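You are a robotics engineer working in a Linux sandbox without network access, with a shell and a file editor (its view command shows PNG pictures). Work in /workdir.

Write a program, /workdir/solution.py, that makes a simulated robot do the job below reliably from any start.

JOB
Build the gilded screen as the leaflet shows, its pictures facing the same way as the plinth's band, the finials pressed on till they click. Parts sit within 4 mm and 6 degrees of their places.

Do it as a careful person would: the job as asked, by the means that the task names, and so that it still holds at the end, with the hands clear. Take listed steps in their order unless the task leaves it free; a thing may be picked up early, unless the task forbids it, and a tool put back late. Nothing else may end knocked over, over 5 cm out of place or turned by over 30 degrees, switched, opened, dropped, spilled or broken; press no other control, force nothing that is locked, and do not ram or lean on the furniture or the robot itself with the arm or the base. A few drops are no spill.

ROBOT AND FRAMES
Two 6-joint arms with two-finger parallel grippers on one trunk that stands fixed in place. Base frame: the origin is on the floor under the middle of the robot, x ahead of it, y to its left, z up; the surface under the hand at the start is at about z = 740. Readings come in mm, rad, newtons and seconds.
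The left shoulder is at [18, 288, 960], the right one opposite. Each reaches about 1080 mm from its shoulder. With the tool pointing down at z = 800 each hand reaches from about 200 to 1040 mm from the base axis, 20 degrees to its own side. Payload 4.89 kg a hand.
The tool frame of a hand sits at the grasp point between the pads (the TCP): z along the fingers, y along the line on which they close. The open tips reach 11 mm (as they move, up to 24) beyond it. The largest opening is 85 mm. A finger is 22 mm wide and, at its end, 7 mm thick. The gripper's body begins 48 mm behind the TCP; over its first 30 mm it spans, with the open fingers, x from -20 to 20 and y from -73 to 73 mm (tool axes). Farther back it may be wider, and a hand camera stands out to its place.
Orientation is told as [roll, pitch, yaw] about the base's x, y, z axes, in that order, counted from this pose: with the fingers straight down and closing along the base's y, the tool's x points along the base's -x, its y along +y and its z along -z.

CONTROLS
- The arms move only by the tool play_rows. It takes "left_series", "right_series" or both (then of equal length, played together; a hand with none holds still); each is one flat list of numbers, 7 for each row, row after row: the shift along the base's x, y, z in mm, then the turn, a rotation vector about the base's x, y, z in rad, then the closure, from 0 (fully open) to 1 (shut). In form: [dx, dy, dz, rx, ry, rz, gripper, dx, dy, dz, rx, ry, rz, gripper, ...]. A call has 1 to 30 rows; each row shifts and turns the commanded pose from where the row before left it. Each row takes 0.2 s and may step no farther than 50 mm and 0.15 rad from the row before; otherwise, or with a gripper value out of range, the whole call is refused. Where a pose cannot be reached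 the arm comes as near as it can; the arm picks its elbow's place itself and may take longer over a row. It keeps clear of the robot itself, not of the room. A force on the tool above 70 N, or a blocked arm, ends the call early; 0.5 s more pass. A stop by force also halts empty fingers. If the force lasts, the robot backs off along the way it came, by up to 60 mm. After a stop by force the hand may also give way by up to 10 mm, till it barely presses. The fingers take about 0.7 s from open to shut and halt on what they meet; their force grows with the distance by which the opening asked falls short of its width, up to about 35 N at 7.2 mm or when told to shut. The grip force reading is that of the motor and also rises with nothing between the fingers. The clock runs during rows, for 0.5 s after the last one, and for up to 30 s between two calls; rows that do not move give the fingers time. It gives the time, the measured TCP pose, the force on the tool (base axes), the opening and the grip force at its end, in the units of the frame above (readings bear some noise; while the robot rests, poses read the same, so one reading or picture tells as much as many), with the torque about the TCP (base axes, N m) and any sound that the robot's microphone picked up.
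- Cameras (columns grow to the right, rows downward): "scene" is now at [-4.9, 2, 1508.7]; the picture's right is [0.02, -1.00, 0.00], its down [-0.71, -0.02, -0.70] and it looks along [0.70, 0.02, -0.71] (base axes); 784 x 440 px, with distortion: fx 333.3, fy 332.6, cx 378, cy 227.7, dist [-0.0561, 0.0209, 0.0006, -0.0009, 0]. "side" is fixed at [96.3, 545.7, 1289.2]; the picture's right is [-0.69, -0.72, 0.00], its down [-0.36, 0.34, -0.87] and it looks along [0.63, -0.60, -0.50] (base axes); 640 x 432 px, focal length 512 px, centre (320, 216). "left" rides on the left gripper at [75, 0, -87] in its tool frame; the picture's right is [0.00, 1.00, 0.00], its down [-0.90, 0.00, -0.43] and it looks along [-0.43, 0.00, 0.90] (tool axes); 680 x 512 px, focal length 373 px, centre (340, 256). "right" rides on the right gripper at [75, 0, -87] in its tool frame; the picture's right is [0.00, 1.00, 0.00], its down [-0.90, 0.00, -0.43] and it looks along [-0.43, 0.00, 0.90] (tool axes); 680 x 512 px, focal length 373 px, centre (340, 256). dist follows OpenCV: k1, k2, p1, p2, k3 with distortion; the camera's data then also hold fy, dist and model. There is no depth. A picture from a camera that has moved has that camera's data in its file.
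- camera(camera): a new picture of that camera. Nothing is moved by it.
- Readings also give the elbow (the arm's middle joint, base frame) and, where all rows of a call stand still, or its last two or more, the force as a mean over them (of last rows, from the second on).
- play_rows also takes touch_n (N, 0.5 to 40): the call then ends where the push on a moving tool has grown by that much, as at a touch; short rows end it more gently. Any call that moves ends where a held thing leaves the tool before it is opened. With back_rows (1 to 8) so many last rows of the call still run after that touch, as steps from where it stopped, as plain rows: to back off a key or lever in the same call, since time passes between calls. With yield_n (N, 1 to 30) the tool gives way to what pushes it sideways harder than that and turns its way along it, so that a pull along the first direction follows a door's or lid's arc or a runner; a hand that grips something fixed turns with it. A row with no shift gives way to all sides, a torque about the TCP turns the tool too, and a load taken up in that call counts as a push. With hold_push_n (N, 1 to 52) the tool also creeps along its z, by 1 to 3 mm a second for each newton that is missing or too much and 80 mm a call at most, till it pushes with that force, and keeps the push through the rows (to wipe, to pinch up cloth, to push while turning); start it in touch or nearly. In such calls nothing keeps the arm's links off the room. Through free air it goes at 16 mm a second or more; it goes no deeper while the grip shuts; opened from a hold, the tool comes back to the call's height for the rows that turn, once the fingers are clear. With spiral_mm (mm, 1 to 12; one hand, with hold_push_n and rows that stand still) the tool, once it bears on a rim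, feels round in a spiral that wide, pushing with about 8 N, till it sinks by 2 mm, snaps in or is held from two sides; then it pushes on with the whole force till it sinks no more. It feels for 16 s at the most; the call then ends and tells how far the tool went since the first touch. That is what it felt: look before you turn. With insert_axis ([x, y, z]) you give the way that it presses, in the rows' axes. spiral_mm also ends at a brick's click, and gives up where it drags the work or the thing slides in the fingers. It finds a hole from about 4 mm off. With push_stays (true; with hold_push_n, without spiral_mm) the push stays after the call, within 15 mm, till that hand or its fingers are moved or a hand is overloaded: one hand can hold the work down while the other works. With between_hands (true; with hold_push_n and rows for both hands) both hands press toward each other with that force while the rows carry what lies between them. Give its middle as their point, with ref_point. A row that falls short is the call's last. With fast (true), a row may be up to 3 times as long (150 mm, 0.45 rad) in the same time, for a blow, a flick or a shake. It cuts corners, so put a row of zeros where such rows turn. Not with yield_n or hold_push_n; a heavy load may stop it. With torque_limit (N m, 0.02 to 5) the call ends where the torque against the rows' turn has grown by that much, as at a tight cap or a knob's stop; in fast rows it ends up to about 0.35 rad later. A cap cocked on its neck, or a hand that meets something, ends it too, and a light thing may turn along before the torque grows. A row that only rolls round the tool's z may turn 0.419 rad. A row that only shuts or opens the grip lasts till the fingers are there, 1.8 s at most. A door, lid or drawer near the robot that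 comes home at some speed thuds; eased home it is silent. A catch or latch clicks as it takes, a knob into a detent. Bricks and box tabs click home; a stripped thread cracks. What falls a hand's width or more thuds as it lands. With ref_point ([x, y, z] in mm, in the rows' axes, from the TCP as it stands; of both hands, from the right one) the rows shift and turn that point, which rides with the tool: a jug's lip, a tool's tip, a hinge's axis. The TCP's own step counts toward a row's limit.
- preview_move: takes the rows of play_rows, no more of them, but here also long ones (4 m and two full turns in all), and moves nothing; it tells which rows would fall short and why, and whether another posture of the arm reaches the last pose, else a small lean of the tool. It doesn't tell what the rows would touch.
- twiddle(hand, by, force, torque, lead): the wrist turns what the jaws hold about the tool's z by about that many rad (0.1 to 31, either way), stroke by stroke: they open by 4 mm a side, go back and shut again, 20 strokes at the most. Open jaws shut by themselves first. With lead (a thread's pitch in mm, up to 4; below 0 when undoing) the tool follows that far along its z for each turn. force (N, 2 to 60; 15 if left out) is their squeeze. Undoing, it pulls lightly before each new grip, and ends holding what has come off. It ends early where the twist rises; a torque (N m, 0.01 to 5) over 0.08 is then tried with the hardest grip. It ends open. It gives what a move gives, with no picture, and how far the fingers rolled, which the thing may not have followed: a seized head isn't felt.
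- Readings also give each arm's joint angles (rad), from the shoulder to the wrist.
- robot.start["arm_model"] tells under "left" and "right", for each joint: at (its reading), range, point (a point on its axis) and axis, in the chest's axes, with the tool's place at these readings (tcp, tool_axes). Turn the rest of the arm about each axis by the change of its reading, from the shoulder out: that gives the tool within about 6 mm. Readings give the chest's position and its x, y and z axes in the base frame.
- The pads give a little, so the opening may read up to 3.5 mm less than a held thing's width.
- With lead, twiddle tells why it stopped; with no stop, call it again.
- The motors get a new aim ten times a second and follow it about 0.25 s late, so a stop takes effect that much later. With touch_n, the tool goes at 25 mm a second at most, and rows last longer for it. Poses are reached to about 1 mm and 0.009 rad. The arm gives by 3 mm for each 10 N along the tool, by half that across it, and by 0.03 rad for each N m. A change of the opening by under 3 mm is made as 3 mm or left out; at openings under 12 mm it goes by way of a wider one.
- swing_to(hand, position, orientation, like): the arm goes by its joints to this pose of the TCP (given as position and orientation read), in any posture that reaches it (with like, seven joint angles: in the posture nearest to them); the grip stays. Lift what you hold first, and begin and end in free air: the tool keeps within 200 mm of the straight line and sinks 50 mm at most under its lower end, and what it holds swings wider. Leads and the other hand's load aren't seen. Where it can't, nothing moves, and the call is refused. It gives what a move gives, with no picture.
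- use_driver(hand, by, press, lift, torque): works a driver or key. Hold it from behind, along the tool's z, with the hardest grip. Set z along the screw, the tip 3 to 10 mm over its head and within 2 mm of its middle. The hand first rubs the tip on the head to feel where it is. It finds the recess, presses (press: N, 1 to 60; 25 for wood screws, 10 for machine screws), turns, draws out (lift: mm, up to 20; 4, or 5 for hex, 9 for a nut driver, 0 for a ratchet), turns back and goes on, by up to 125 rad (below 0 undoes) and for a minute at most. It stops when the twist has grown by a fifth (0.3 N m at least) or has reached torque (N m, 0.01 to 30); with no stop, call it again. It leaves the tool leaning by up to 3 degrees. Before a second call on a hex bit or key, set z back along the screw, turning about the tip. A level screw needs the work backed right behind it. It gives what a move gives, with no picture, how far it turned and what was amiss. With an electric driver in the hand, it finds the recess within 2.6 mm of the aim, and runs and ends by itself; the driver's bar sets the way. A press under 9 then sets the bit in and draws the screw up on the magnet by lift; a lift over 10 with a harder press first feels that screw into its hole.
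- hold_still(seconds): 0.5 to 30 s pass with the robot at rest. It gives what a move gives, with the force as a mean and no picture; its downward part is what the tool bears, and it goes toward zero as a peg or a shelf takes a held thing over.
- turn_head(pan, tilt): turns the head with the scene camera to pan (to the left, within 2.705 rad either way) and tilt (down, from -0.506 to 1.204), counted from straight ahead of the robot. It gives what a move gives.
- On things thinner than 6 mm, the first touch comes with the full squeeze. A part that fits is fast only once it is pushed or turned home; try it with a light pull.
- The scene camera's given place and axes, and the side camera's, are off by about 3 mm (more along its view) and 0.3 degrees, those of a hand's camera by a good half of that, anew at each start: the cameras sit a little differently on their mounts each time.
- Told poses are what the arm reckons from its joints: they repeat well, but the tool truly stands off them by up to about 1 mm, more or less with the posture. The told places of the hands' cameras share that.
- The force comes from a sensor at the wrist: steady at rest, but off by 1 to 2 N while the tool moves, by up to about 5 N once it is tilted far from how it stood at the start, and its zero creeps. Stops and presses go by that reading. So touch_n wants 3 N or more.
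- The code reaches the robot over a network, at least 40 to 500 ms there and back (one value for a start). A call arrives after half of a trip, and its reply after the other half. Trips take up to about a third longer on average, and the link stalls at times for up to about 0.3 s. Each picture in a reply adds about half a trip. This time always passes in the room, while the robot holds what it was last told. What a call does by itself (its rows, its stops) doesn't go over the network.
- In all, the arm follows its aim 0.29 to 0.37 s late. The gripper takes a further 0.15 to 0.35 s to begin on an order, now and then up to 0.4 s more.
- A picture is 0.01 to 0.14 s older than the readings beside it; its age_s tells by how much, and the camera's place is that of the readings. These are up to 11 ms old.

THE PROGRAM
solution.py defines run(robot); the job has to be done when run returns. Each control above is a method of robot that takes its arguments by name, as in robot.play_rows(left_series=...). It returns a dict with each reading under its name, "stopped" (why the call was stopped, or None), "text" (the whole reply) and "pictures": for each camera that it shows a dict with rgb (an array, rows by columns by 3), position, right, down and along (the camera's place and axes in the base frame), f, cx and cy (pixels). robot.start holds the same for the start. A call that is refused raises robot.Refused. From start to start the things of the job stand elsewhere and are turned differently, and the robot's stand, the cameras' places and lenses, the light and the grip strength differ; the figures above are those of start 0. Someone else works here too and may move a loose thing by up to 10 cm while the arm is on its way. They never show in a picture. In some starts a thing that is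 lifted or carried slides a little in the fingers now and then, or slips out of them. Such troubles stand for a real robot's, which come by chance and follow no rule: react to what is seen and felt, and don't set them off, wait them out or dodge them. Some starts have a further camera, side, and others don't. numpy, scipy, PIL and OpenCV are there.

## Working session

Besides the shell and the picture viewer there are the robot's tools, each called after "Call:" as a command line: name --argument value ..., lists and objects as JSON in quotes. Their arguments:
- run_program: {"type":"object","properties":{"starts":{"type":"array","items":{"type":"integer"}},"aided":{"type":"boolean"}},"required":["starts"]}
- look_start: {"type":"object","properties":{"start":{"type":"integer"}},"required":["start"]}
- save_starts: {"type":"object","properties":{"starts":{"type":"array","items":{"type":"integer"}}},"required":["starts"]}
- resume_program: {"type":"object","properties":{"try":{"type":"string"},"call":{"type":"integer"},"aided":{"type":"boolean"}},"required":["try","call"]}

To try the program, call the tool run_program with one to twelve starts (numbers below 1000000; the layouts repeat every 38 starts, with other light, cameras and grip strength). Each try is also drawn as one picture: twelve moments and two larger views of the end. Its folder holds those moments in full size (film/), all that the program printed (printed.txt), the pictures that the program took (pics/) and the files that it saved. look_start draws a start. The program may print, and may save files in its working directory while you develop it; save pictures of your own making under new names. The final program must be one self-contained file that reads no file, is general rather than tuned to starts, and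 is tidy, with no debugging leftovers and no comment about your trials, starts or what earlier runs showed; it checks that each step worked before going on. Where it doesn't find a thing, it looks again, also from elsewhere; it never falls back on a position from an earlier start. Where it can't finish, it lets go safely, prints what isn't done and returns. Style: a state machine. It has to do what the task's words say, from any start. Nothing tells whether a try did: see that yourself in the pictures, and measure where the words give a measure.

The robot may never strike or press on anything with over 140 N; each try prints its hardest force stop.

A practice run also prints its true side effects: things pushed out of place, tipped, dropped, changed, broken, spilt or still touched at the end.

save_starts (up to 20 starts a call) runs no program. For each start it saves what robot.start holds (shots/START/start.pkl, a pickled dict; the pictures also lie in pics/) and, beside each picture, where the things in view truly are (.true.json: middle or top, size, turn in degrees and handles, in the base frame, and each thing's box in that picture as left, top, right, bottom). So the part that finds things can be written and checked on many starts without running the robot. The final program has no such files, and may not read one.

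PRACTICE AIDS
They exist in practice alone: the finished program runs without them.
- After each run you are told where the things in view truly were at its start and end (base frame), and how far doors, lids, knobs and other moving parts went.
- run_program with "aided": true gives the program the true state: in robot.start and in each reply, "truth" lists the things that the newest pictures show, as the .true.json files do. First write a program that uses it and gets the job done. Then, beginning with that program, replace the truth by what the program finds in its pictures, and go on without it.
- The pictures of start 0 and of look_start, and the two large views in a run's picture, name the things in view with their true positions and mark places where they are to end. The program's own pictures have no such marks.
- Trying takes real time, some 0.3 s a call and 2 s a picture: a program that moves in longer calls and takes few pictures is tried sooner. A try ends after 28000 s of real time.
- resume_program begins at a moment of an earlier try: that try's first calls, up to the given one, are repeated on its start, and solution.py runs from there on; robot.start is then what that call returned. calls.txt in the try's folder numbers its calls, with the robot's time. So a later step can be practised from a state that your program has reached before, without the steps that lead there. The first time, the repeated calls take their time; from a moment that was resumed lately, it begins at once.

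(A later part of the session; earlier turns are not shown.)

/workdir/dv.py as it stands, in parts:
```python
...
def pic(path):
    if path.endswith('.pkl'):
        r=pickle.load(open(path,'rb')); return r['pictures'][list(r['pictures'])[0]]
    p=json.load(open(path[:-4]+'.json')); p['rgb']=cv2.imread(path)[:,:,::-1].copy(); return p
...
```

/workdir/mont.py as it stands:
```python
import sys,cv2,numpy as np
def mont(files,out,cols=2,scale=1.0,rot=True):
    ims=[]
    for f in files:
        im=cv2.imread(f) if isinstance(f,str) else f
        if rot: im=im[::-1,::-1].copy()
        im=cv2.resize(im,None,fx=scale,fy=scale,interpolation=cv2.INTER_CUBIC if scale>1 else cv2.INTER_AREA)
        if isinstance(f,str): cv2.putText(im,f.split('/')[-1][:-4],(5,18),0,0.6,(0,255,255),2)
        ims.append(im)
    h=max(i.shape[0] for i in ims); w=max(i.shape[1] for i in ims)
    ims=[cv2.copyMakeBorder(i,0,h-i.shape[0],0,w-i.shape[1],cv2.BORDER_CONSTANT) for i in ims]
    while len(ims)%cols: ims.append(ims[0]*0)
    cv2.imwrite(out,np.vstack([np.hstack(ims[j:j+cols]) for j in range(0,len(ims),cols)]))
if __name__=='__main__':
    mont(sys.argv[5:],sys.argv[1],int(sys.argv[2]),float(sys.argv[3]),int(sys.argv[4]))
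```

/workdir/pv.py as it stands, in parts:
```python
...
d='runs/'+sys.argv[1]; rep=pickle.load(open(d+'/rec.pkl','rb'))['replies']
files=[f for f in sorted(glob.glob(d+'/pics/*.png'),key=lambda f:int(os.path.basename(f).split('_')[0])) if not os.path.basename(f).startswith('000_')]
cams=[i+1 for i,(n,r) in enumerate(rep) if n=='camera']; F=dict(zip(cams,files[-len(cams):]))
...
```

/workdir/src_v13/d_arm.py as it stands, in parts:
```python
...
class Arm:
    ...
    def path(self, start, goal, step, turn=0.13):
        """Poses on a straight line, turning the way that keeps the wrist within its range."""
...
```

Call:
run_program --starts '[201,202,203,204,205,206,207,208,209,210,211,212]'

```text
start 201: the program ran to its end; ended at 1644 s after 669 calls; force stops 0; side effects: none; picture: runs/037_start201/film.png
truly, at the start (base frame, mm): grooved post middle [694.0, 315.0, 848.0], turned -90.0 degrees; grooved post middle [694.0, 260.0, 848.0], turned -90.0 degrees; grooved post middle [694.0, 205.0, 848.0], turned -90.0 degrees; grooved post middle [694.0, 150.0, 848.0], turned -90.0 degrees; short green panel middle [654.0, -390.0, 776.0], turned -90.0 degrees; gilded rail middle [634.0, 331.0, 760.0], turned -104.0 degrees; short green panel middle [599.0, -290.0, 776.0], turned -90.0 degrees; gilded rail middle [574.0, 148.0, 760.0], turned 149.0 degrees; short green panel middle [599.0, -390.0, 776.0], turned -90.0 degrees; gilded rail middle [756.0, 345.0, 748.0], turned -83.0 degrees; lily panel middle [709.0, -390.0, 792.0], turned -90.0 degrees; olive panel middle [654.0, -290.0, 792.0], turned -90.0 degrees; star panel middle [709.0, -290.0, 792.0], turned -90.0 degrees; top beam middle [451.0, -62.0, 761.0], turned -107.0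 degrees; sun crest middle [539.0, -390.0, 789.0], turned -90.0 degrees; acorn finial middle [498.0, 289.0, 762.0], turned 59.0 degrees
truly, at the end (base frame, mm): grooved post middle [614.0, -86.0, 852.0], turned -90.0 degrees; grooved post middle [614.0, 78.0, 852.0], turned -91.0 degrees; grooved post middle [614.0, -4.0, 852.0], turned -89.0 degrees; grooved post middle [614.0, -168.0, 852.0], turned -90.0 degrees; short green panel middle [614.0, -126.0, 802.0], turned -90.0 degrees; gilded rail middle [614.0, -44.0, 830.0], turned -90.0 degrees; short green panel middle [614.0, -46.0, 802.0], turned -90.0 degrees; gilded rail middle [613.0, -127.0, 830.0], turned 90.0 degrees; short green panel middle [614.0, 38.0, 802.0], turned -90.0 degrees; gilded rail middle [614.0, 37.0, 830.0], turned 90.0 degrees; lily panel middle [613.0, 36.0, 874.0], turned -90.0 degrees; olive panel middle [614.0, -45.0, 874.0], turned -90.0 degrees; star panel middle [614.0, -126.0, 874.0], turned -90.0 degrees; top beam middle [613.0, -45.0, 921.0], turned -90.0 degrees; sun crest middle [613.0, -45.0, 951.0], turned -91.0 degrees; acorn finial middle [614.0, -168.0, 948.0], turned 153.0 degrees
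Looking for the rail again.
The screen is built.

start 202: the program ran to its end; ended at 1635 s after 641 calls; force stops 0; side effects: none; picture: runs/037_start202/film.png
truly, at the start (base frame, mm): grooved post middle [694.0, 465.0, 848.0], turned -90.0 degrees; grooved post middle [694.0, 410.0, 848.0], turned -90.0 degrees; grooved post middle [694.0, 355.0, 848.0], turned -90.0 degrees; grooved post middle [694.0, 300.0, 848.0], turned -90.0 degrees; short green panel middle [654.0, -240.0, 776.0], turned -90.0 degrees; gilded rail middle [512.0, 427.0, 760.0], turned 166.0 degrees; short green panel middle [599.0, -140.0, 776.0], turned -90.0 degrees; gilded rail middle [628.0, 322.0, 760.0], turned 8.0 degrees; short green panel middle [599.0, -240.0, 776.0], turned -90.0 degrees; gilded rail middle [786.0, 458.0, 748.0], turned 15.0 degrees; lily panel middle [709.0, -240.0, 792.0], turned -90.0 degrees; olive panel middle [654.0, -140.0, 792.0], turned -90.0 degrees; star panel middle [709.0, -140.0, 792.0], turned -90.0 degrees; top beam middle [487.0, 105.0, 761.0], turned -90.0 degrees; sun crest middle [539.0, -240.0, 789.0], turned -90.0 degrees; acorn finial middle [468.0, 500.0, 762.0], turned 135.0 degrees
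truly, at the end (base frame, mm): grooved post middle [614.0, 228.0, 852.0], turned -90.0 degrees; grooved post middle [613.0, 64.0, 852.0], turned -90.0 degrees; grooved post middle [614.0, 146.0, 852.0], turned 90.0 degrees; grooved post middle [614.0, -18.0, 852.0], turned -90.0 degrees; short green panel middle [613.0, 22.0, 802.0], turned -90.0 degrees; gilded rail middle [614.0, 187.0, 830.0], turned -91.0 degrees; short green panel middle [614.0, 106.0, 802.0], turned -90.0 degrees; gilded rail middle [613.0, 104.0, 830.0], turned -90.0 degrees; short green panel middle [613.0, 187.0, 802.0], turned -90.0 degrees; gilded rail middle [614.0, 23.0, 830.0], turned 91.0 degrees; lily panel middle [613.0, 188.0, 874.0], turned -91.0 degrees; olive panel middle [613.0, 105.0, 874.0], turned -89.0 degrees; star panel middle [613.0, 22.0, 874.0], turned -90.0 degrees; top beam middle [613.0, 105.0, 921.0], turned 90.0 degrees; sun crest middle [613.0, 105.0, 951.0], turned -89.0 degrees; acorn finial middle [614.0, 146.0, 948.0], turned -160.0 degrees
The screen is built.

start 203: the program ran to its end; ended at 1752 s after 683 calls; force stops 0; side effects: none; picture: runs/037_start203/film.png
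truly, at the start (base frame, mm): grooved post middle [644.0, 365.0, 848.0], turned -90.0 degrees; grooved post middle [644.0, 310.0, 848.0], turned -90.0 degrees; grooved post middle [644.0, 255.0, 848.0], turned -90.0 degrees; grooved post middle [644.0, 200.0, 848.0], turned -90.0 degrees; short green panel middle [604.0, -340.0, 776.0], turned -90.0 degrees; gilded rail middle [544.0, 364.0, 760.0], turned -32.0 degrees; short green panel middle [549.0, -240.0, 776.0], turned -90.0 degrees; gilded rail middle [493.0, 268.0, 760.0], turned -11.0 degrees; short green panel middle [549.0, -340.0, 776.0], turned -90.0 degrees; gilded rail middle [632.0, 429.0, 749.0], turned -167.0 degrees; lily panel middle [659.0, -340.0, 792.0], turned -90.0 degrees; olive panel middle [604.0, -240.0, 792.0], turned -90.0 degrees; star panel middle [659.0, -240.0, 792.0], turned -90.0 degrees; top beam middle [379.0, -153.0, 758.0], turned -80.0 degrees; sun crest middle [489.0, -340.0, 789.0], turned -90.0 degrees; acorn finial middle [411.0, 103.0, 763.0], turned -140.0 degrees
truly, at the end (base frame, mm): grooved post middle [564.0, -118.0, 852.0], turned -90.0 degrees; grooved post middle [564.0, 128.0, 852.0], turned -90.0 degrees; grooved post middle [564.0, 46.0, 852.0], turned -90.0 degrees; grooved post middle [564.0, -36.0, 852.0], turned -89.0 degrees; short green panel middle [564.0, -77.0, 802.0], turned -90.0 degrees; gilded rail middle [564.0, -77.0, 830.0], turned -90.0 degrees; short green panel middle [564.0, 5.0, 802.0], turned -90.0 degrees; gilded rail middle [564.0, 87.0, 830.0], turned -90.0 degrees; short green panel middle [564.0, 88.0, 802.0], turned -89.0 degrees; gilded rail middle [565.0, 4.0, 830.0], turned -90.0 degrees; lily panel middle [565.0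, 87.0, 874.0], turned -90.0 degrees; olive panel middle [564.0, 4.0, 874.0], turned -90.0 degrees; star panel middle [565.0, -77.0, 874.0], turned -90.0 degrees; top beam middle [564.0, 5.0, 921.0], turned 90.0 degrees; sun crest middle [564.0, 5.0, 951.0], turned -90.0 degrees; acorn finial middle [564.0, 128.0, 948.0], turned -137.0 degrees
Looking for the rail again.
The screen is built.

start 204: the program ran to its end; ended at 1723 s after 665 calls; force stops 0; side effects: none; picture: runs/037_start204/film.png
truly, at the start (base frame, mm): grooved post middle [644.0, 315.0, 848.0], turned -90.0 degrees; grooved post middle [644.0, 260.0, 848.0], turned -90.0 degrees; grooved post middle [644.0, 205.0, 848.0], turned -90.0 degrees; grooved post middle [644.0, 150.0, 848.0], turned -90.0 degrees; short green panel middle [604.0, -390.0, 776.0], turned -90.0 degrees; gilded rail middle [513.0, 202.0, 760.0], turned 112.0 degrees; short green panel middle [549.0, -290.0, 776.0], turned -90.0 degrees; gilded rail middle [728.0, 216.0, 748.0], turned -73.0 degrees; short green panel middle [549.0, -390.0, 776.0], turned -90.0 degrees; gilded rail middle [706.0, 307.0, 756.0], turned 135.0 degrees; lily panel middle [659.0, -390.0, 792.0], turned -90.0 degrees; olive panel middle [604.0, -290.0, 792.0], turned -90.0 degrees; star panel middle [659.0, -290.0, 792.0], turned -90.0 degrees; top beam middle [405.0, -24.0, 761.0], turned -70.0 degrees; sun crest middle [489.0, -390.0, 789.0], turned -90.0 degrees; acorn finial middle [376.0, 317.0, 750.0], turned 153.0 degrees
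truly, at the end (base frame, mm): grooved post middle [564.0, -4.0, 852.0], turned 89.0 degrees; grooved post middle [564.0, -86.0, 852.0], turned -89.0 degrees; grooved post middle [564.0, 78.0, 852.0], turned -89.0 degrees; grooved post middle [564.0, -168.0, 852.0], turned -90.0 degrees; short green panel middle [564.0, -128.0, 802.0], turned -90.0 degrees; gilded rail middle [564.0, -127.0, 830.0], turned -90.0 degrees; short green panel middle [564.0, -44.0, 802.0], turned -90.0 degrees; gilded rail middle [564.0, 36.0, 830.0], turned -90.0 degrees; short green panel middle [564.0, 37.0, 802.0], turned -91.0 degrees; gilded rail middle [564.0, -45.0, 830.0], turned -90.0 degrees; lily panel middle [564.0, 37.0, 874.0], turned -91.0 degrees; olive panel middle [563.0, -44.0, 874.0], turned -90.0 degrees; star panel middle [564.0, -128.0, 874.0], turned -90.0 degrees; top beam middle [564.0, -45.0, 921.0], turned 90.0 degrees; sun crest middle [564.0, -45.0, 951.0], turned -90.0 degrees; acorn finial middle [564.0, 78.0, 948.0], turned -167.0 degrees
Looking for the finial again.
The screen is built.

start 205: the program ran to its end; ended at 1611 s after 650 calls; force stops 0; side effects: none; picture: runs/037_start205/film.png
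truly, at the start (base frame, mm): grooved post middle [794.0, 365.0, 848.0], turned -90.0 degrees; grooved post middle [794.0, 310.0, 848.0], turned -90.0 degrees; grooved post middle [794.0, 255.0, 848.0], turned -90.0 degrees; grooved post middle [794.0, 200.0, 848.0], turned -90.0 degrees; short green panel middle [754.0, -340.0, 776.0], turned -90.0 degrees; gilded rail middle [843.0, 377.0, 760.0], turned -120.0 degrees; short green panel middle [699.0, -240.0, 776.0], turned -90.0 degrees; gilded rail middle [641.0, 279.0, 760.0], turned 57.0 degrees; short green panel middle [699.0, -340.0, 776.0], turned -90.0 degrees; gilded rail middle [667.0, 194.0, 760.0], turned 176.0 degrees; lily panel middle [809.0, -340.0, 792.0], turned -90.0 degrees; olive panel middle [754.0, -240.0, 792.0], turned -90.0 degrees; star panel middle [809.0, -240.0, 792.0], turned -90.0 degrees; top beam middle [587.0, 5.0, 761.0], turned -90.0 degrees; sun crest middle [639.0, -340.0, 789.0], turned -90.0 degrees; acorn finial middle [563.0, 373.0, 763.0], turned 149.0 degrees
truly, at the end (base frame, mm): grooved post middle [714.0, 128.0, 852.0], turned -90.0 degrees; grooved post middle [714.0, -36.0, 852.0], turned -90.0 degrees; grooved post middle [714.0, 46.0, 852.0], turned -90.0 degrees; grooved post middle [714.0, -118.0, 852.0], turned -91.0 degrees; short green panel middle [714.0, -78.0, 802.0], turned -90.0 degrees; gilded rail middle [714.0, 88.0, 830.0], turned -89.0 degrees; short green panel middle [714.0, 5.0, 802.0], turned -90.0 degrees; gilded rail middle [715.0, -76.0, 830.0], turned -90.0 degrees; short green panel middle [714.0, 87.0, 802.0], turned -90.0 degrees; gilded rail middle [714.0, 4.0, 830.0], turned -90.0 degrees; lily panel middle [714.0, 87.0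, 874.0], turned -90.0 degrees; olive panel middle [714.0, 6.0, 874.0], turned -90.0 degrees; star panel middle [715.0, -77.0, 874.0], turned -90.0 degrees; top beam middle [715.0, 5.0, 921.0], turned -90.0 degrees; sun crest middle [715.0, 5.0, 951.0], turned -90.0 degrees; acorn finial middle [714.0, -36.0, 948.0], turned 154.0 degrees
Looking for the finial again.
The screen is built.

start 206: the program ran to its end; ended at 1771 s after 691 calls; force stops 0; side effects: none; picture: runs/037_start206/film.png
truly, at the start (base frame, mm): grooved post middle [794.0, 265.0, 848.0], turned -90.0 degrees; grooved post middle [794.0, 210.0, 848.0], turned -90.0 degrees; grooved post middle [794.0, 155.0, 848.0], turned -90.0 degrees; grooved post middle [794.0, 100.0, 848.0], turned -90.0 degrees; short green panel middle [754.0, -440.0, 776.0], turned -90.0 degrees; gilded rail middle [892.0, 237.0, 748.0], turned -170.0 degrees; short green panel middle [699.0, -340.0, 776.0], turned -90.0 degrees; gilded rail middle [634.0, 334.0, 748.0], turned 171.0 degrees; short green panel middle [699.0, -440.0, 776.0], turned -90.0 degrees; gilded rail middle [685.0, 165.0, 760.0], turned 69.0 degrees; lily panel middle [809.0, -440.0, 792.0], turned -90.0 degrees; olive panel middle [754.0, -340.0, 792.0], turned -90.0 degrees; star panel middle [809.0, -340.0, 792.0], turned -90.0 degrees; top beam middle [587.0, -95.0, 761.0], turned -90.0 degrees; sun crest middle [639.0, -440.0, 789.0], turned -90.0 degrees; acorn finial middle [585.0, 228.0, 763.0], turned -115.0 degrees
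truly, at the end (base frame, mm): grooved post middle [714.0, -218.0, 852.0], turned -89.0 degrees; grooved post middle [714.0, -136.0, 852.0], turned -90.0 degrees; grooved post middle [714.0, -54.0, 852.0], turned -91.0 degrees; grooved post middle [714.0, 28.0, 852.0], turned -90.0 degrees; short green panel middle [713.0, -177.0, 802.0], turned -90.0 degrees; gilded rail middle [714.0, -94.0, 830.0], turned -90.0 degrees; short green panel middle [714.0, -94.0, 802.0], turned -89.0 degrees; gilded rail middle [714.0, -13.0, 830.0], turned -91.0 degrees; short green panel middle [714.0, -13.0, 802.0], turned -90.0 degrees; gilded rail middle [714.0, -178.0, 830.0], turned 90.0 degrees; lily panel middle [715.0, -13.0, 874.0], turned -90.0 degrees; olive panel middle [714.0, -96.0, 874.0], turned -90.0 degrees; star panel middle [714.0, -177.0, 874.0], turned -90.0 degrees; top beam middle [714.0, -95.0, 921.0], turned -90.0 degrees; sun crest middle [714.0, -95.0, 951.0], turned -89.0 degrees; acorn finial middle [714.0, -54.0, 948.0], turned -150.0 degrees
Looking for the rail again.
Looking for the beam again.
The screen is built.

start 207: the program ran to its end; ended at 1735 s after 663 calls; force stops 0; side effects: none; picture: runs/037_start207/film.png
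truly, at the start (base frame, mm): grooved post middle [844.0, 365.0, 848.0], turned -90.0 degrees; grooved post middle [844.0, 310.0, 848.0], turned -90.0 degrees; grooved post middle [844.0, 255.0, 848.0], turned -90.0 degrees; grooved post middle [844.0, 200.0, 848.0], turned -90.0 degrees; short green panel middle [804.0, -340.0, 776.0], turned -90.0 degrees; gilded rail middle [744.0, 272.0, 760.0], turned -12.0 degrees; short green panel middle [749.0, -240.0, 776.0], turned -90.0 degrees; gilded rail middle [906.0, 344.0, 757.0], turned -179.0 degrees; short green panel middle [749.0, -340.0, 776.0], turned -90.0 degrees; gilded rail middle [701.0, 380.0, 760.0], turned -100.0 degrees; lily panel middle [859.0, -340.0, 792.0], turned -90.0 degrees; olive panel middle [804.0, -240.0, 792.0], turned -90.0 degrees; star panel middle [859.0, -240.0, 792.0], turned -90.0 degrees; top beam middle [623.0, 27.0, 761.0], turned -114.0 degrees; sun crest middle [689.0, -340.0, 789.0], turned -90.0 degrees; acorn finial middle [619.0, 276.0, 762.0], turned -89.0 degrees
truly, at the end (base frame, mm): grooved post middle [764.0, -118.0, 852.0], turned -90.0 degrees; grooved post middle [764.0, 46.0, 852.0], turned 90.0 degrees; grooved post middle [764.0, -36.0, 852.0], turned -90.0 degrees; grooved post middle [764.0, 128.0, 852.0], turned -90.0 degrees; short green panel middle [763.0, 5.0, 802.0], turned -90.0 degrees; gilded rail middle [764.0, 87.0, 830.0], turned 90.0 degrees; short green panel middle [764.0, -77.0, 802.0], turned -90.0 degrees; gilded rail middle [764.0, 4.0, 830.0], turned -90.0 degrees; short green panel middle [764.0, 88.0, 802.0], turned -91.0 degrees; gilded rail middle [763.0, -76.0, 830.0], turned -90.0 degrees; lily panel middle [763.0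, 86.0, 874.0], turned -90.0 degrees; olive panel middle [763.0, 5.0, 874.0], turned -90.0 degrees; star panel middle [764.0, -76.0, 874.0], turned -90.0 degrees; top beam middle [764.0, 6.0, 921.0], turned 90.0 degrees; sun crest middle [764.0, 6.0, 951.0], turned -89.0 degrees; acorn finial middle [764.0, -118.0, 948.0], turned -153.0 degrees
The screen is built.

start 208: the program ran to its end; ended at 1975 s after 688 calls; force stops 0; side effects: none; picture: runs/037_start208/film.png
truly, at the start (base frame, mm): grooved post middle [694.0, 365.0, 848.0], turned -90.0 degrees; grooved post middle [694.0, 310.0, 848.0], turned -90.0 degrees; grooved post middle [694.0, 255.0, 848.0], turned -90.0 degrees; grooved post middle [694.0, 200.0, 848.0], turned -90.0 degrees; short green panel middle [654.0, -340.0, 776.0], turned -90.0 degrees; gilded rail middle [627.0, 401.0, 760.0], turned -107.0 degrees; short green panel middle [599.0, -240.0, 776.0], turned -90.0 degrees; gilded rail middle [726.0, 429.0, 748.0], turned 173.0 degrees; short green panel middle [599.0, -340.0, 776.0], turned -90.0 degrees; gilded rail middle [597.0, 243.0, 760.0], turned 89.0 degrees; lily panel middle [709.0, -340.0, 792.0], turned -90.0 degrees; olive panel middle [654.0, -240.0, 792.0], turned -90.0 degrees; star panel middle [709.0, -240.0, 792.0], turned -90.0 degrees; top beam middle [507.0, 28.0, 761.0], turned -99.0 degrees; sun crest middle [539.0, -340.0, 789.0], turned -90.0 degrees; acorn finial middle [416.0, 167.0, 750.0], turned -146.0 degrees
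truly, at the end (base frame, mm): grooved post middle [615.0, -36.0, 852.0], turned 90.0 degrees; grooved post middle [615.0, -118.0, 852.0], turned -90.0 degrees; grooved post middle [614.0, 46.0, 852.0], turned -90.0 degrees; grooved post middle [615.0, 129.0, 852.0], turned 90.0 degrees; short green panel middle [615.0, 6.0, 802.0], turned -89.0 degrees; gilded rail middle [615.0, 6.0, 830.0], turned 90.0 degrees; short green panel middle [615.0, -77.0, 802.0], turned -90.0 degrees; gilded rail middle [615.0, 88.0, 830.0], turned -89.0 degrees; short green panel middle [614.0, 87.0, 802.0], turned -90.0 degrees; gilded rail middle [614.0, -78.0, 830.0], turned -90.0 degrees; lily panel middle [614.0, 87.0, 874.0], turned -90.0 degrees; olive panel middle [615.0, 4.0, 874.0], turned -90.0 degrees; star panel middle [614.0, -77.0, 874.0], turned -89.0 degrees; top beam middle [614.0, 5.0, 921.0], turned 90.0 degrees; sun crest middle [614.0, 5.0, 951.0], turned -91.0 degrees; acorn finial middle [615.0, 129.0, 948.0], turned -117.0 degrees
Looking for the rail again.
The screen is built.

start 209: the program ran to its end; ended at 1788 s after 698 calls; force stops 0; side effects: none; picture: runs/037_start209/film.png
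truly, at the start (base frame, mm): grooved post middle [794.0, 415.0, 848.0], turned -90.0 degrees; grooved post middle [794.0, 360.0, 848.0], turned -90.0 degrees; grooved post middle [794.0, 305.0, 848.0], turned -90.0 degrees; grooved post middle [794.0, 250.0, 848.0], turned -90.0 degrees; short green panel middle [754.0, -290.0, 776.0], turned -90.0 degrees; gilded rail middle [758.0, 486.0, 748.0], turned 3.0 degrees; short green panel middle [699.0, -190.0, 776.0], turned -90.0 degrees; gilded rail middle [661.0, 275.0, 760.0], turned -130.0 degrees; short green panel middle [699.0, -290.0, 776.0], turned -90.0 degrees; gilded rail middle [892.0, 396.0, 748.0], turned -149.0 degrees; lily panel middle [809.0, -290.0, 792.0], turned -90.0 degrees; olive panel middle [754.0, -190.0, 792.0], turned -90.0 degrees; star panel middle [809.0, -190.0, 792.0], turned -90.0 degrees; top beam middle [587.0, 55.0, 761.0], turned -90.0 degrees; sun crest middle [639.0, -290.0, 789.0], turned -90.0 degrees; acorn finial middle [559.0, 418.0, 763.0], turned 18.0 degrees
truly, at the end (base frame, mm): grooved post middle [714.0, 14.0, 852.0], turned -90.0 degrees; grooved post middle [714.0, -68.0, 852.0], turned -89.0 degrees; grooved post middle [714.0, 96.0, 852.0], turned -90.0 degrees; grooved post middle [714.0, 178.0, 852.0], turned -90.0 degrees; short green panel middle [714.0, -27.0, 802.0], turned -90.0 degrees; gilded rail middle [714.0, 138.0, 830.0], turned 90.0 degrees; short green panel middle [714.0, 56.0, 802.0], turned -90.0 degrees; gilded rail middle [714.0, 56.0, 830.0], turned 89.0 degrees; short green panel middle [714.0, 137.0, 802.0], turned -90.0 degrees; gilded rail middle [714.0, -28.0, 830.0], turned 90.0 degrees; lily panel middle [714.0, 136.0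, 874.0], turned -90.0 degrees; olive panel middle [714.0, 56.0, 874.0], turned -90.0 degrees; star panel middle [713.0, -26.0, 874.0], turned -90.0 degrees; top beam middle [714.0, 55.0, 921.0], turned 90.0 degrees; sun crest middle [714.0, 55.0, 951.0], turned -90.0 degrees; acorn finial middle [714.0, 178.0, 948.0], turned 169.0 degrees
Looking for the rail again.
The screen is built.

start 210: the program ran to its end; ended at 1853 s after 713 calls; force stops 0; side effects: none; picture: runs/037_start210/film.png
truly, at the start (base frame, mm): grooved post middle [744.0, 365.0, 848.0], turned -90.0 degrees; grooved post middle [744.0, 310.0, 848.0], turned -90.0 degrees; grooved post middle [744.0, 255.0, 848.0], turned -90.0 degrees; grooved post middle [744.0, 200.0, 848.0], turned -90.0 degrees; short green panel middle [704.0, -340.0, 776.0], turned -90.0 degrees; gilded rail middle [594.0, 203.0, 760.0], turned -28.0 degrees; short green panel middle [649.0, -240.0, 776.0], turned -90.0 degrees; gilded rail middle [817.0, 314.0, 749.0], turned -87.0 degrees; short green panel middle [649.0, -340.0, 776.0], turned -90.0 degrees; gilded rail middle [575.0, 389.0, 760.0], turned -95.0 degrees; lily panel middle [759.0, -340.0, 792.0], turned -90.0 degrees; olive panel middle [704.0, -240.0, 792.0], turned -90.0 degrees; star panel middle [759.0, -240.0, 792.0], turned -90.0 degrees; top beam middle [478.0, -93.0, 758.0], turned 79.0 degrees; sun crest middle [589.0, -340.0, 789.0], turned -90.0 degrees; acorn finial middle [475.0, 333.0, 750.0], turned -162.0 degrees
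truly, at the end (base frame, mm): grooved post middle [664.0, -36.0, 852.0], turned -91.0 degrees; grooved post middle [664.0, 46.0, 852.0], turned -89.0 degrees; grooved post middle [664.0, 128.0, 852.0], turned -90.0 degrees; grooved post middle [664.0, -118.0, 852.0], turned -90.0 degrees; short green panel middle [663.0, -78.0, 802.0], turned -90.0 degrees; gilded rail middle [664.0, 6.0, 830.0], turned -90.0 degrees; short green panel middle [664.0, 5.0, 802.0], turned -90.0 degrees; gilded rail middle [664.0, 88.0, 830.0], turned 90.0 degrees; short green panel middle [663.0, 86.0, 802.0], turned -90.0 degrees; gilded rail middle [664.0, -76.0, 830.0], turned 90.0 degrees; lily panel middle [663.0, 87.0, 874.0], turned -90.0 degrees; olive panel middle [665.0, 4.0, 874.0], turned -90.0 degrees; star panel middle [664.0, -77.0, 874.0], turned -90.0 degrees; top beam middle [663.0, 5.0, 921.0], turned -90.0 degrees; sun crest middle [663.0, 5.0, 951.0], turned -91.0 degrees; acorn finial middle [664.0, 46.0, 948.0], turned 98.0 degrees
Looking for the finial again.
Looking for the finial again.
Looking for the finial again.
The screen is built.

start 211: the program ran to its end; ended at 1870 s after 698 calls; force stops 0; side effects: none; picture: runs/037_start211/film.png
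truly, at the start (base frame, mm): grooved post middle [744.0, 415.0, 848.0], turned -90.0 degrees; grooved post middle [744.0, 360.0, 848.0], turned -90.0 degrees; grooved post middle [744.0, 305.0, 848.0], turned -90.0 degrees; grooved post middle [744.0, 250.0, 848.0], turned -90.0 degrees; short green panel middle [704.0, -290.0, 776.0], turned -90.0 degrees; gilded rail middle [831.0, 423.0, 748.0], turned -94.0 degrees; short green panel middle [649.0, -190.0, 776.0], turned -90.0 degrees; gilded rail middle [619.0, 359.0, 760.0], turned -67.0 degrees; short green panel middle [649.0, -290.0, 776.0], turned -90.0 degrees; gilded rail middle [598.0, 273.0, 760.0], turned 124.0 degrees; lily panel middle [759.0, -290.0, 792.0], turned -90.0 degrees; olive panel middle [704.0, -190.0, 792.0], turned -90.0 degrees; star panel middle [759.0, -190.0, 792.0], turned -90.0 degrees; top beam middle [537.0, 55.0, 761.0], turned -90.0 degrees; sun crest middle [589.0, -290.0, 789.0], turned -90.0 degrees; acorn finial middle [541.0, 443.0, 763.0], turned 22.0 degrees
truly, at the end (base frame, mm): grooved post middle [664.0, -68.0, 852.0], turned -90.0 degrees; grooved post middle [664.0, 178.0, 852.0], turned -90.0 degrees; grooved post middle [664.0, 14.0, 852.0], turned -89.0 degrees; grooved post middle [664.0, 96.0, 852.0], turned 90.0 degrees; short green panel middle [664.0, -26.0, 802.0], turned -90.0 degrees; gilded rail middle [664.0, 136.0, 830.0], turned -90.0 degrees; short green panel middle [664.0, 54.0, 802.0], turned -89.0 degrees; gilded rail middle [664.0, 54.0, 830.0], turned 90.0 degrees; short green panel middle [664.0, 137.0, 802.0], turned -90.0 degrees; gilded rail middle [664.0, -27.0, 830.0], turned 90.0 degrees; lily panel middle [664.0, 137.0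, 874.0], turned -90.0 degrees; olive panel middle [664.0, 55.0, 874.0], turned -91.0 degrees; star panel middle [664.0, -26.0, 874.0], turned -90.0 degrees; top beam middle [664.0, 55.0, 921.0], turned -90.0 degrees; sun crest middle [664.0, 55.0, 951.0], turned -89.0 degrees; acorn finial middle [664.0, 14.0, 948.0], turned 168.0 degrees
Looking for the beam again.
While trying to take the part and lift it: the fingers met something beside the finial.
While trying to take the part and lift it: the fingers met something beside the finial.
The screen is built.

start 212: the program ran to its end; ended at 2030 s after 704 calls; force stops 0; side effects: none; picture: runs/037_start212/film.png
truly, at the start (base frame, mm): grooved post middle [844.0, 315.0, 848.0], turned -90.0 degrees; grooved post middle [844.0, 260.0, 848.0], turned -90.0 degrees; grooved post middle [844.0, 205.0, 848.0], turned -90.0 degrees; grooved post middle [844.0, 150.0, 848.0], turned -90.0 degrees; short green panel middle [804.0, -390.0, 776.0], turned -90.0 degrees; gilded rail middle [940.0, 294.0, 748.0], turned -36.0 degrees; short green panel middle [749.0, -290.0, 776.0], turned -90.0 degrees; gilded rail middle [766.0, 162.0, 760.0], turned -111.0 degrees; short green panel middle [749.0, -390.0, 776.0], turned -90.0 degrees; gilded rail middle [749.0, 338.0, 760.0], turned 9.0 degrees; lily panel middle [859.0, -390.0, 792.0], turned -90.0 degrees; olive panel middle [804.0, -290.0, 792.0], turned -90.0 degrees; star panel middle [859.0, -290.0, 792.0], turned -90.0 degrees; top beam middle [637.0, -45.0, 761.0], turned -90.0 degrees; sun crest middle [689.0, -390.0, 789.0], turned -90.0 degrees; acorn finial middle [556.0, 117.0, 750.0], turned -131.0 degrees
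truly, at the end (base frame, mm): grooved post middle [764.0, -168.0, 852.0], turned -90.0 degrees; grooved post middle [764.0, -86.0, 852.0], turned -90.0 degrees; grooved post middle [764.0, 78.0, 852.0], turned -90.0 degrees; grooved post middle [764.0, -4.0, 852.0], turned -90.0 degrees; short green panel middle [764.0, -44.0, 802.0], turned -90.0 degrees; gilded rail middle [764.0, -127.0, 830.0], turned -90.0 degrees; short green panel middle [765.0, -127.0, 802.0], turned -90.0 degrees; gilded rail middle [765.0, -44.0, 830.0], turned 90.0 degrees; short green panel middle [764.0, 37.0, 802.0], turned -90.0 degrees; gilded rail middle [764.0, 37.0, 830.0], turned -90.0 degrees; lily panel middle [765.0, 38.0, 874.0], turned -90.0 degrees; olive panel middle [764.0, -45.0, 874.0], turned -90.0 degrees; star panel middle [763.0, -126.0, 874.0], turned -90.0 degrees; top beam middle [764.0, -45.0, 921.0], turned 90.0 degrees; sun crest middle [764.0, -45.0, 951.0], turned -92.0 degrees; acorn finial middle [764.0, -4.0, 948.0], turned 44.0 degrees
Looking for the finial again.
Looking for the finial again.
Looking for the finial again.
The screen is built.
```

```bash
cd /workdir; md5sum solution.py; ls runs/037_start201 runs/037_start201/film; ls runs/037_start201/pics | tail -8; python -c "
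import cv2; print(cv2.imread('runs/037_start201/film.png').shape)"
```

```text
604d03e0ce287030c8dedddab2038228  solution.py
runs/037_start201:
calls.txt
film
film.png
pics
printed.txt
solution.py

runs/037_start201/film:
00_0s.png
01_32s.png
02_109s.png
03_157s.png
04_224s.png
05_374s.png
06_529s.png
07_825s.png
08_980s.png
09_1149s.png
10_1434s.png
11_1644s.png
716_right.json
716_right.png
717_left.json
717_left.png
722_left.json
722_left.png
726_right.json
726_right.png
(1000, 1280, 3)
```

View /workdir/runs/037_start201/film.png

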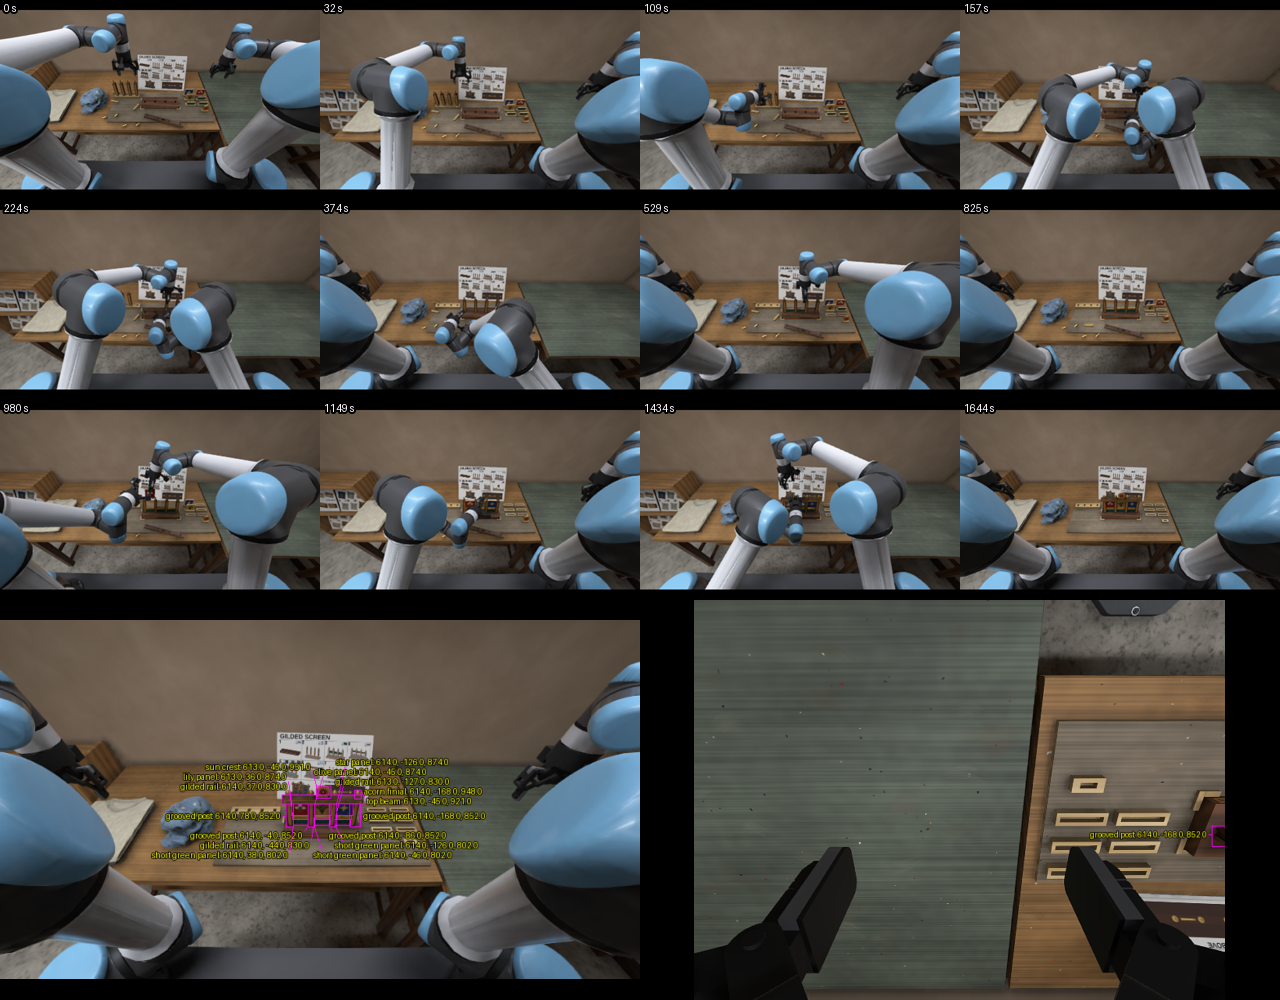

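```bash
cd /workdir; cat > endv.py <<'E'
"""endv.py RUNPREFIX: the last close picture of each try, turned upright and cropped round the screen"""
from dv import *
ims=[]
for d in sorted(glob.glob(f'runs/{sys.argv[1]}_*')):
    fs=sorted(glob.glob(d+'/pics/*.png'),key=lambda f:int(os.path.basename(f).split('_')[0]))
    p=pic(fs[-1]); im=(255*(p['rgb'][:,:,::-1]/255.)**0.7).astype('uint8')
    r,dn=np.array(p['right']),np.array(p['down']); ang=np.degrees(np.arctan2(r[2],-dn[2]))
    along=np.array(p['along']); cx,cy=340,256-373*np.tan(0.25+0.0)*0
    M=cv2.getRotationMatrix2D((340,190),ang,1.0); M[:,2]+=(260-340,170-190)
    im=cv2.warpAffine(im,M,(520,400)); cv2.putText(im,d[-3:],(5,25),0,0.9,(0,255,255),2); ims.append(im)
mont(ims,'v/a.png',3,1,0)
E
python endv.py 037; head -3 runs/037_start201/calls.txt | cut -c1-250; for d in runs/037_*; do echo $d snaps $(grep -ci "snap\|click" $d/calls.txt) thuds $(grep -ci "thud" $d/calls.txt) pops $(grep -ci "pop" $d/calls.txt); done
```

```text
1 0.1 s camera
2 4.1 s play_rows
3 4.2 s camera
runs/037_start201 snaps 0 thuds 0 pops 0
runs/037_start202 snaps 0 thuds 0 pops 0
runs/037_start203 snaps 0 thuds 0 pops 0
runs/037_start204 snaps 0 thuds 0 pops 0
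runs/037_start205 snaps 0 thuds 0 pops 0
runs/037_start206 snaps 0 thuds 0 pops 0
runs/037_start207 snaps 0 thuds 0 pops 0
runs/037_start208 snaps 0 thuds 0 pops 0
runs/037_start209 snaps 0 thuds 0 pops 0
runs/037_start210 snaps 0 thuds 0 pops 0
runs/037_start211 snaps 0 thuds 0 pops 0
runs/037_start212 snaps 0 thuds 0 pops 0
```

View /workdir/v/a.png

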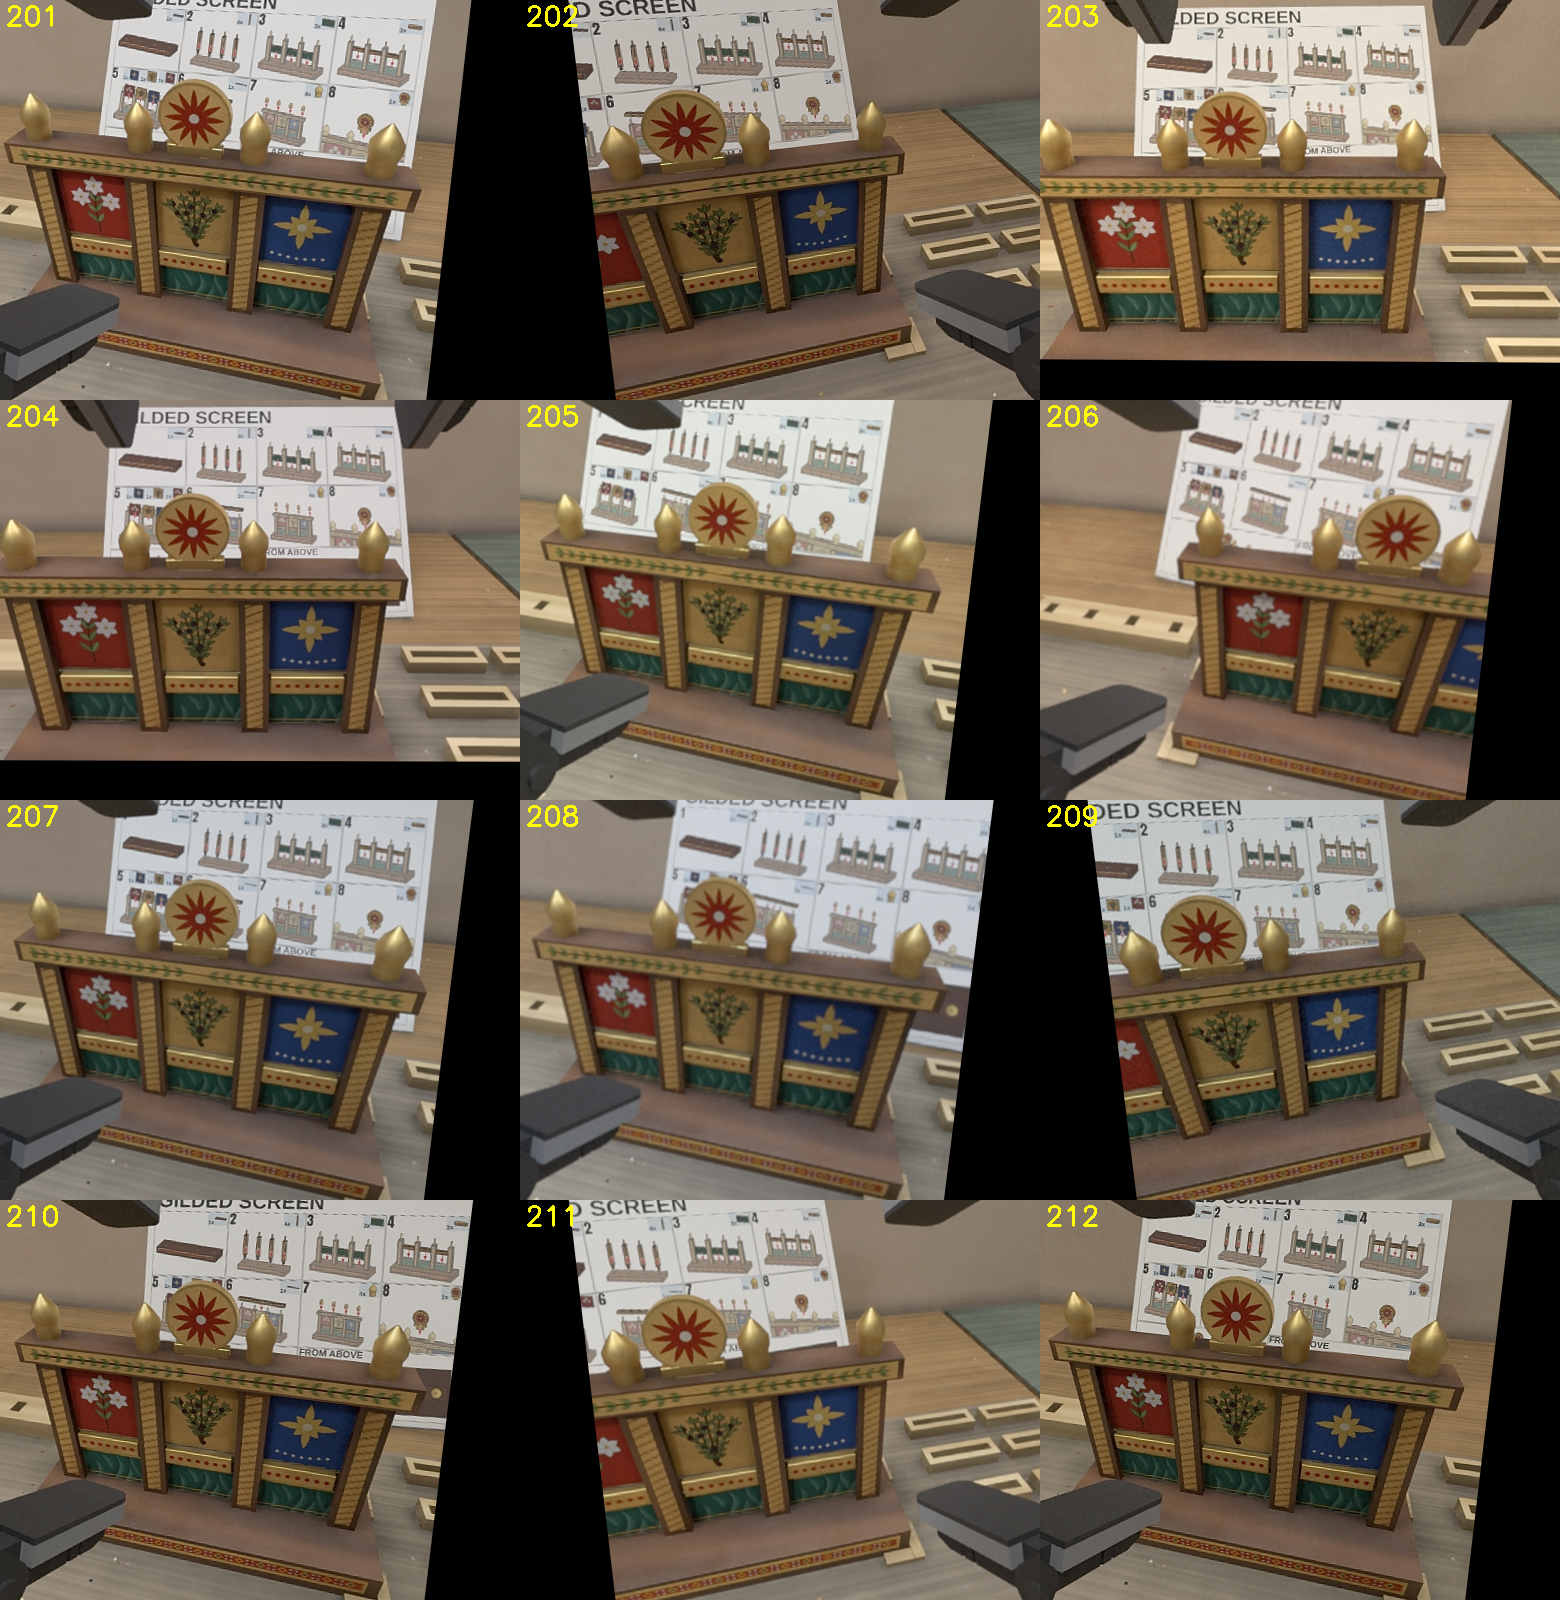

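```bash
cd /workdir; cat > endv2.py <<'E'
"""endv2.py RUNPREFIX [starts]: the last two close pictures of each try, turned upright"""
from dv import *
ims=[]
for d in sorted(glob.glob(f'runs/{sys.argv[1]}_*')):
    if sys.argv[2:] and d[-3:] not in sys.argv[2:]: continue
    fs=sorted(glob.glob(d+'/pics/*.png'),key=lambda f:int(os.path.basename(f).split('_')[0]))
    for f in fs[-2:]:
        p=pic(f); im=(255*(p['rgb'][:,:,::-1]/255.)**0.7).astype('uint8')
        r,dn=np.array(p['right']),np.array(p['down']); ang=np.degrees(np.arctan2(r[2],-dn[2]))
        M=cv2.getRotationMatrix2D((340,190),ang,0.75); M[:,2]+=(195-340,85-190)
        im=cv2.warpAffine(im,M,(390,250)); cv2.putText(im,d[-3:],(5,22),0,0.7,(0,255,255),2); ims.append(im)
mont(ims,'v/a.png',4,1,0)
E
python endv2.py 037 202 206 209 211
```

```text
(no output)
```

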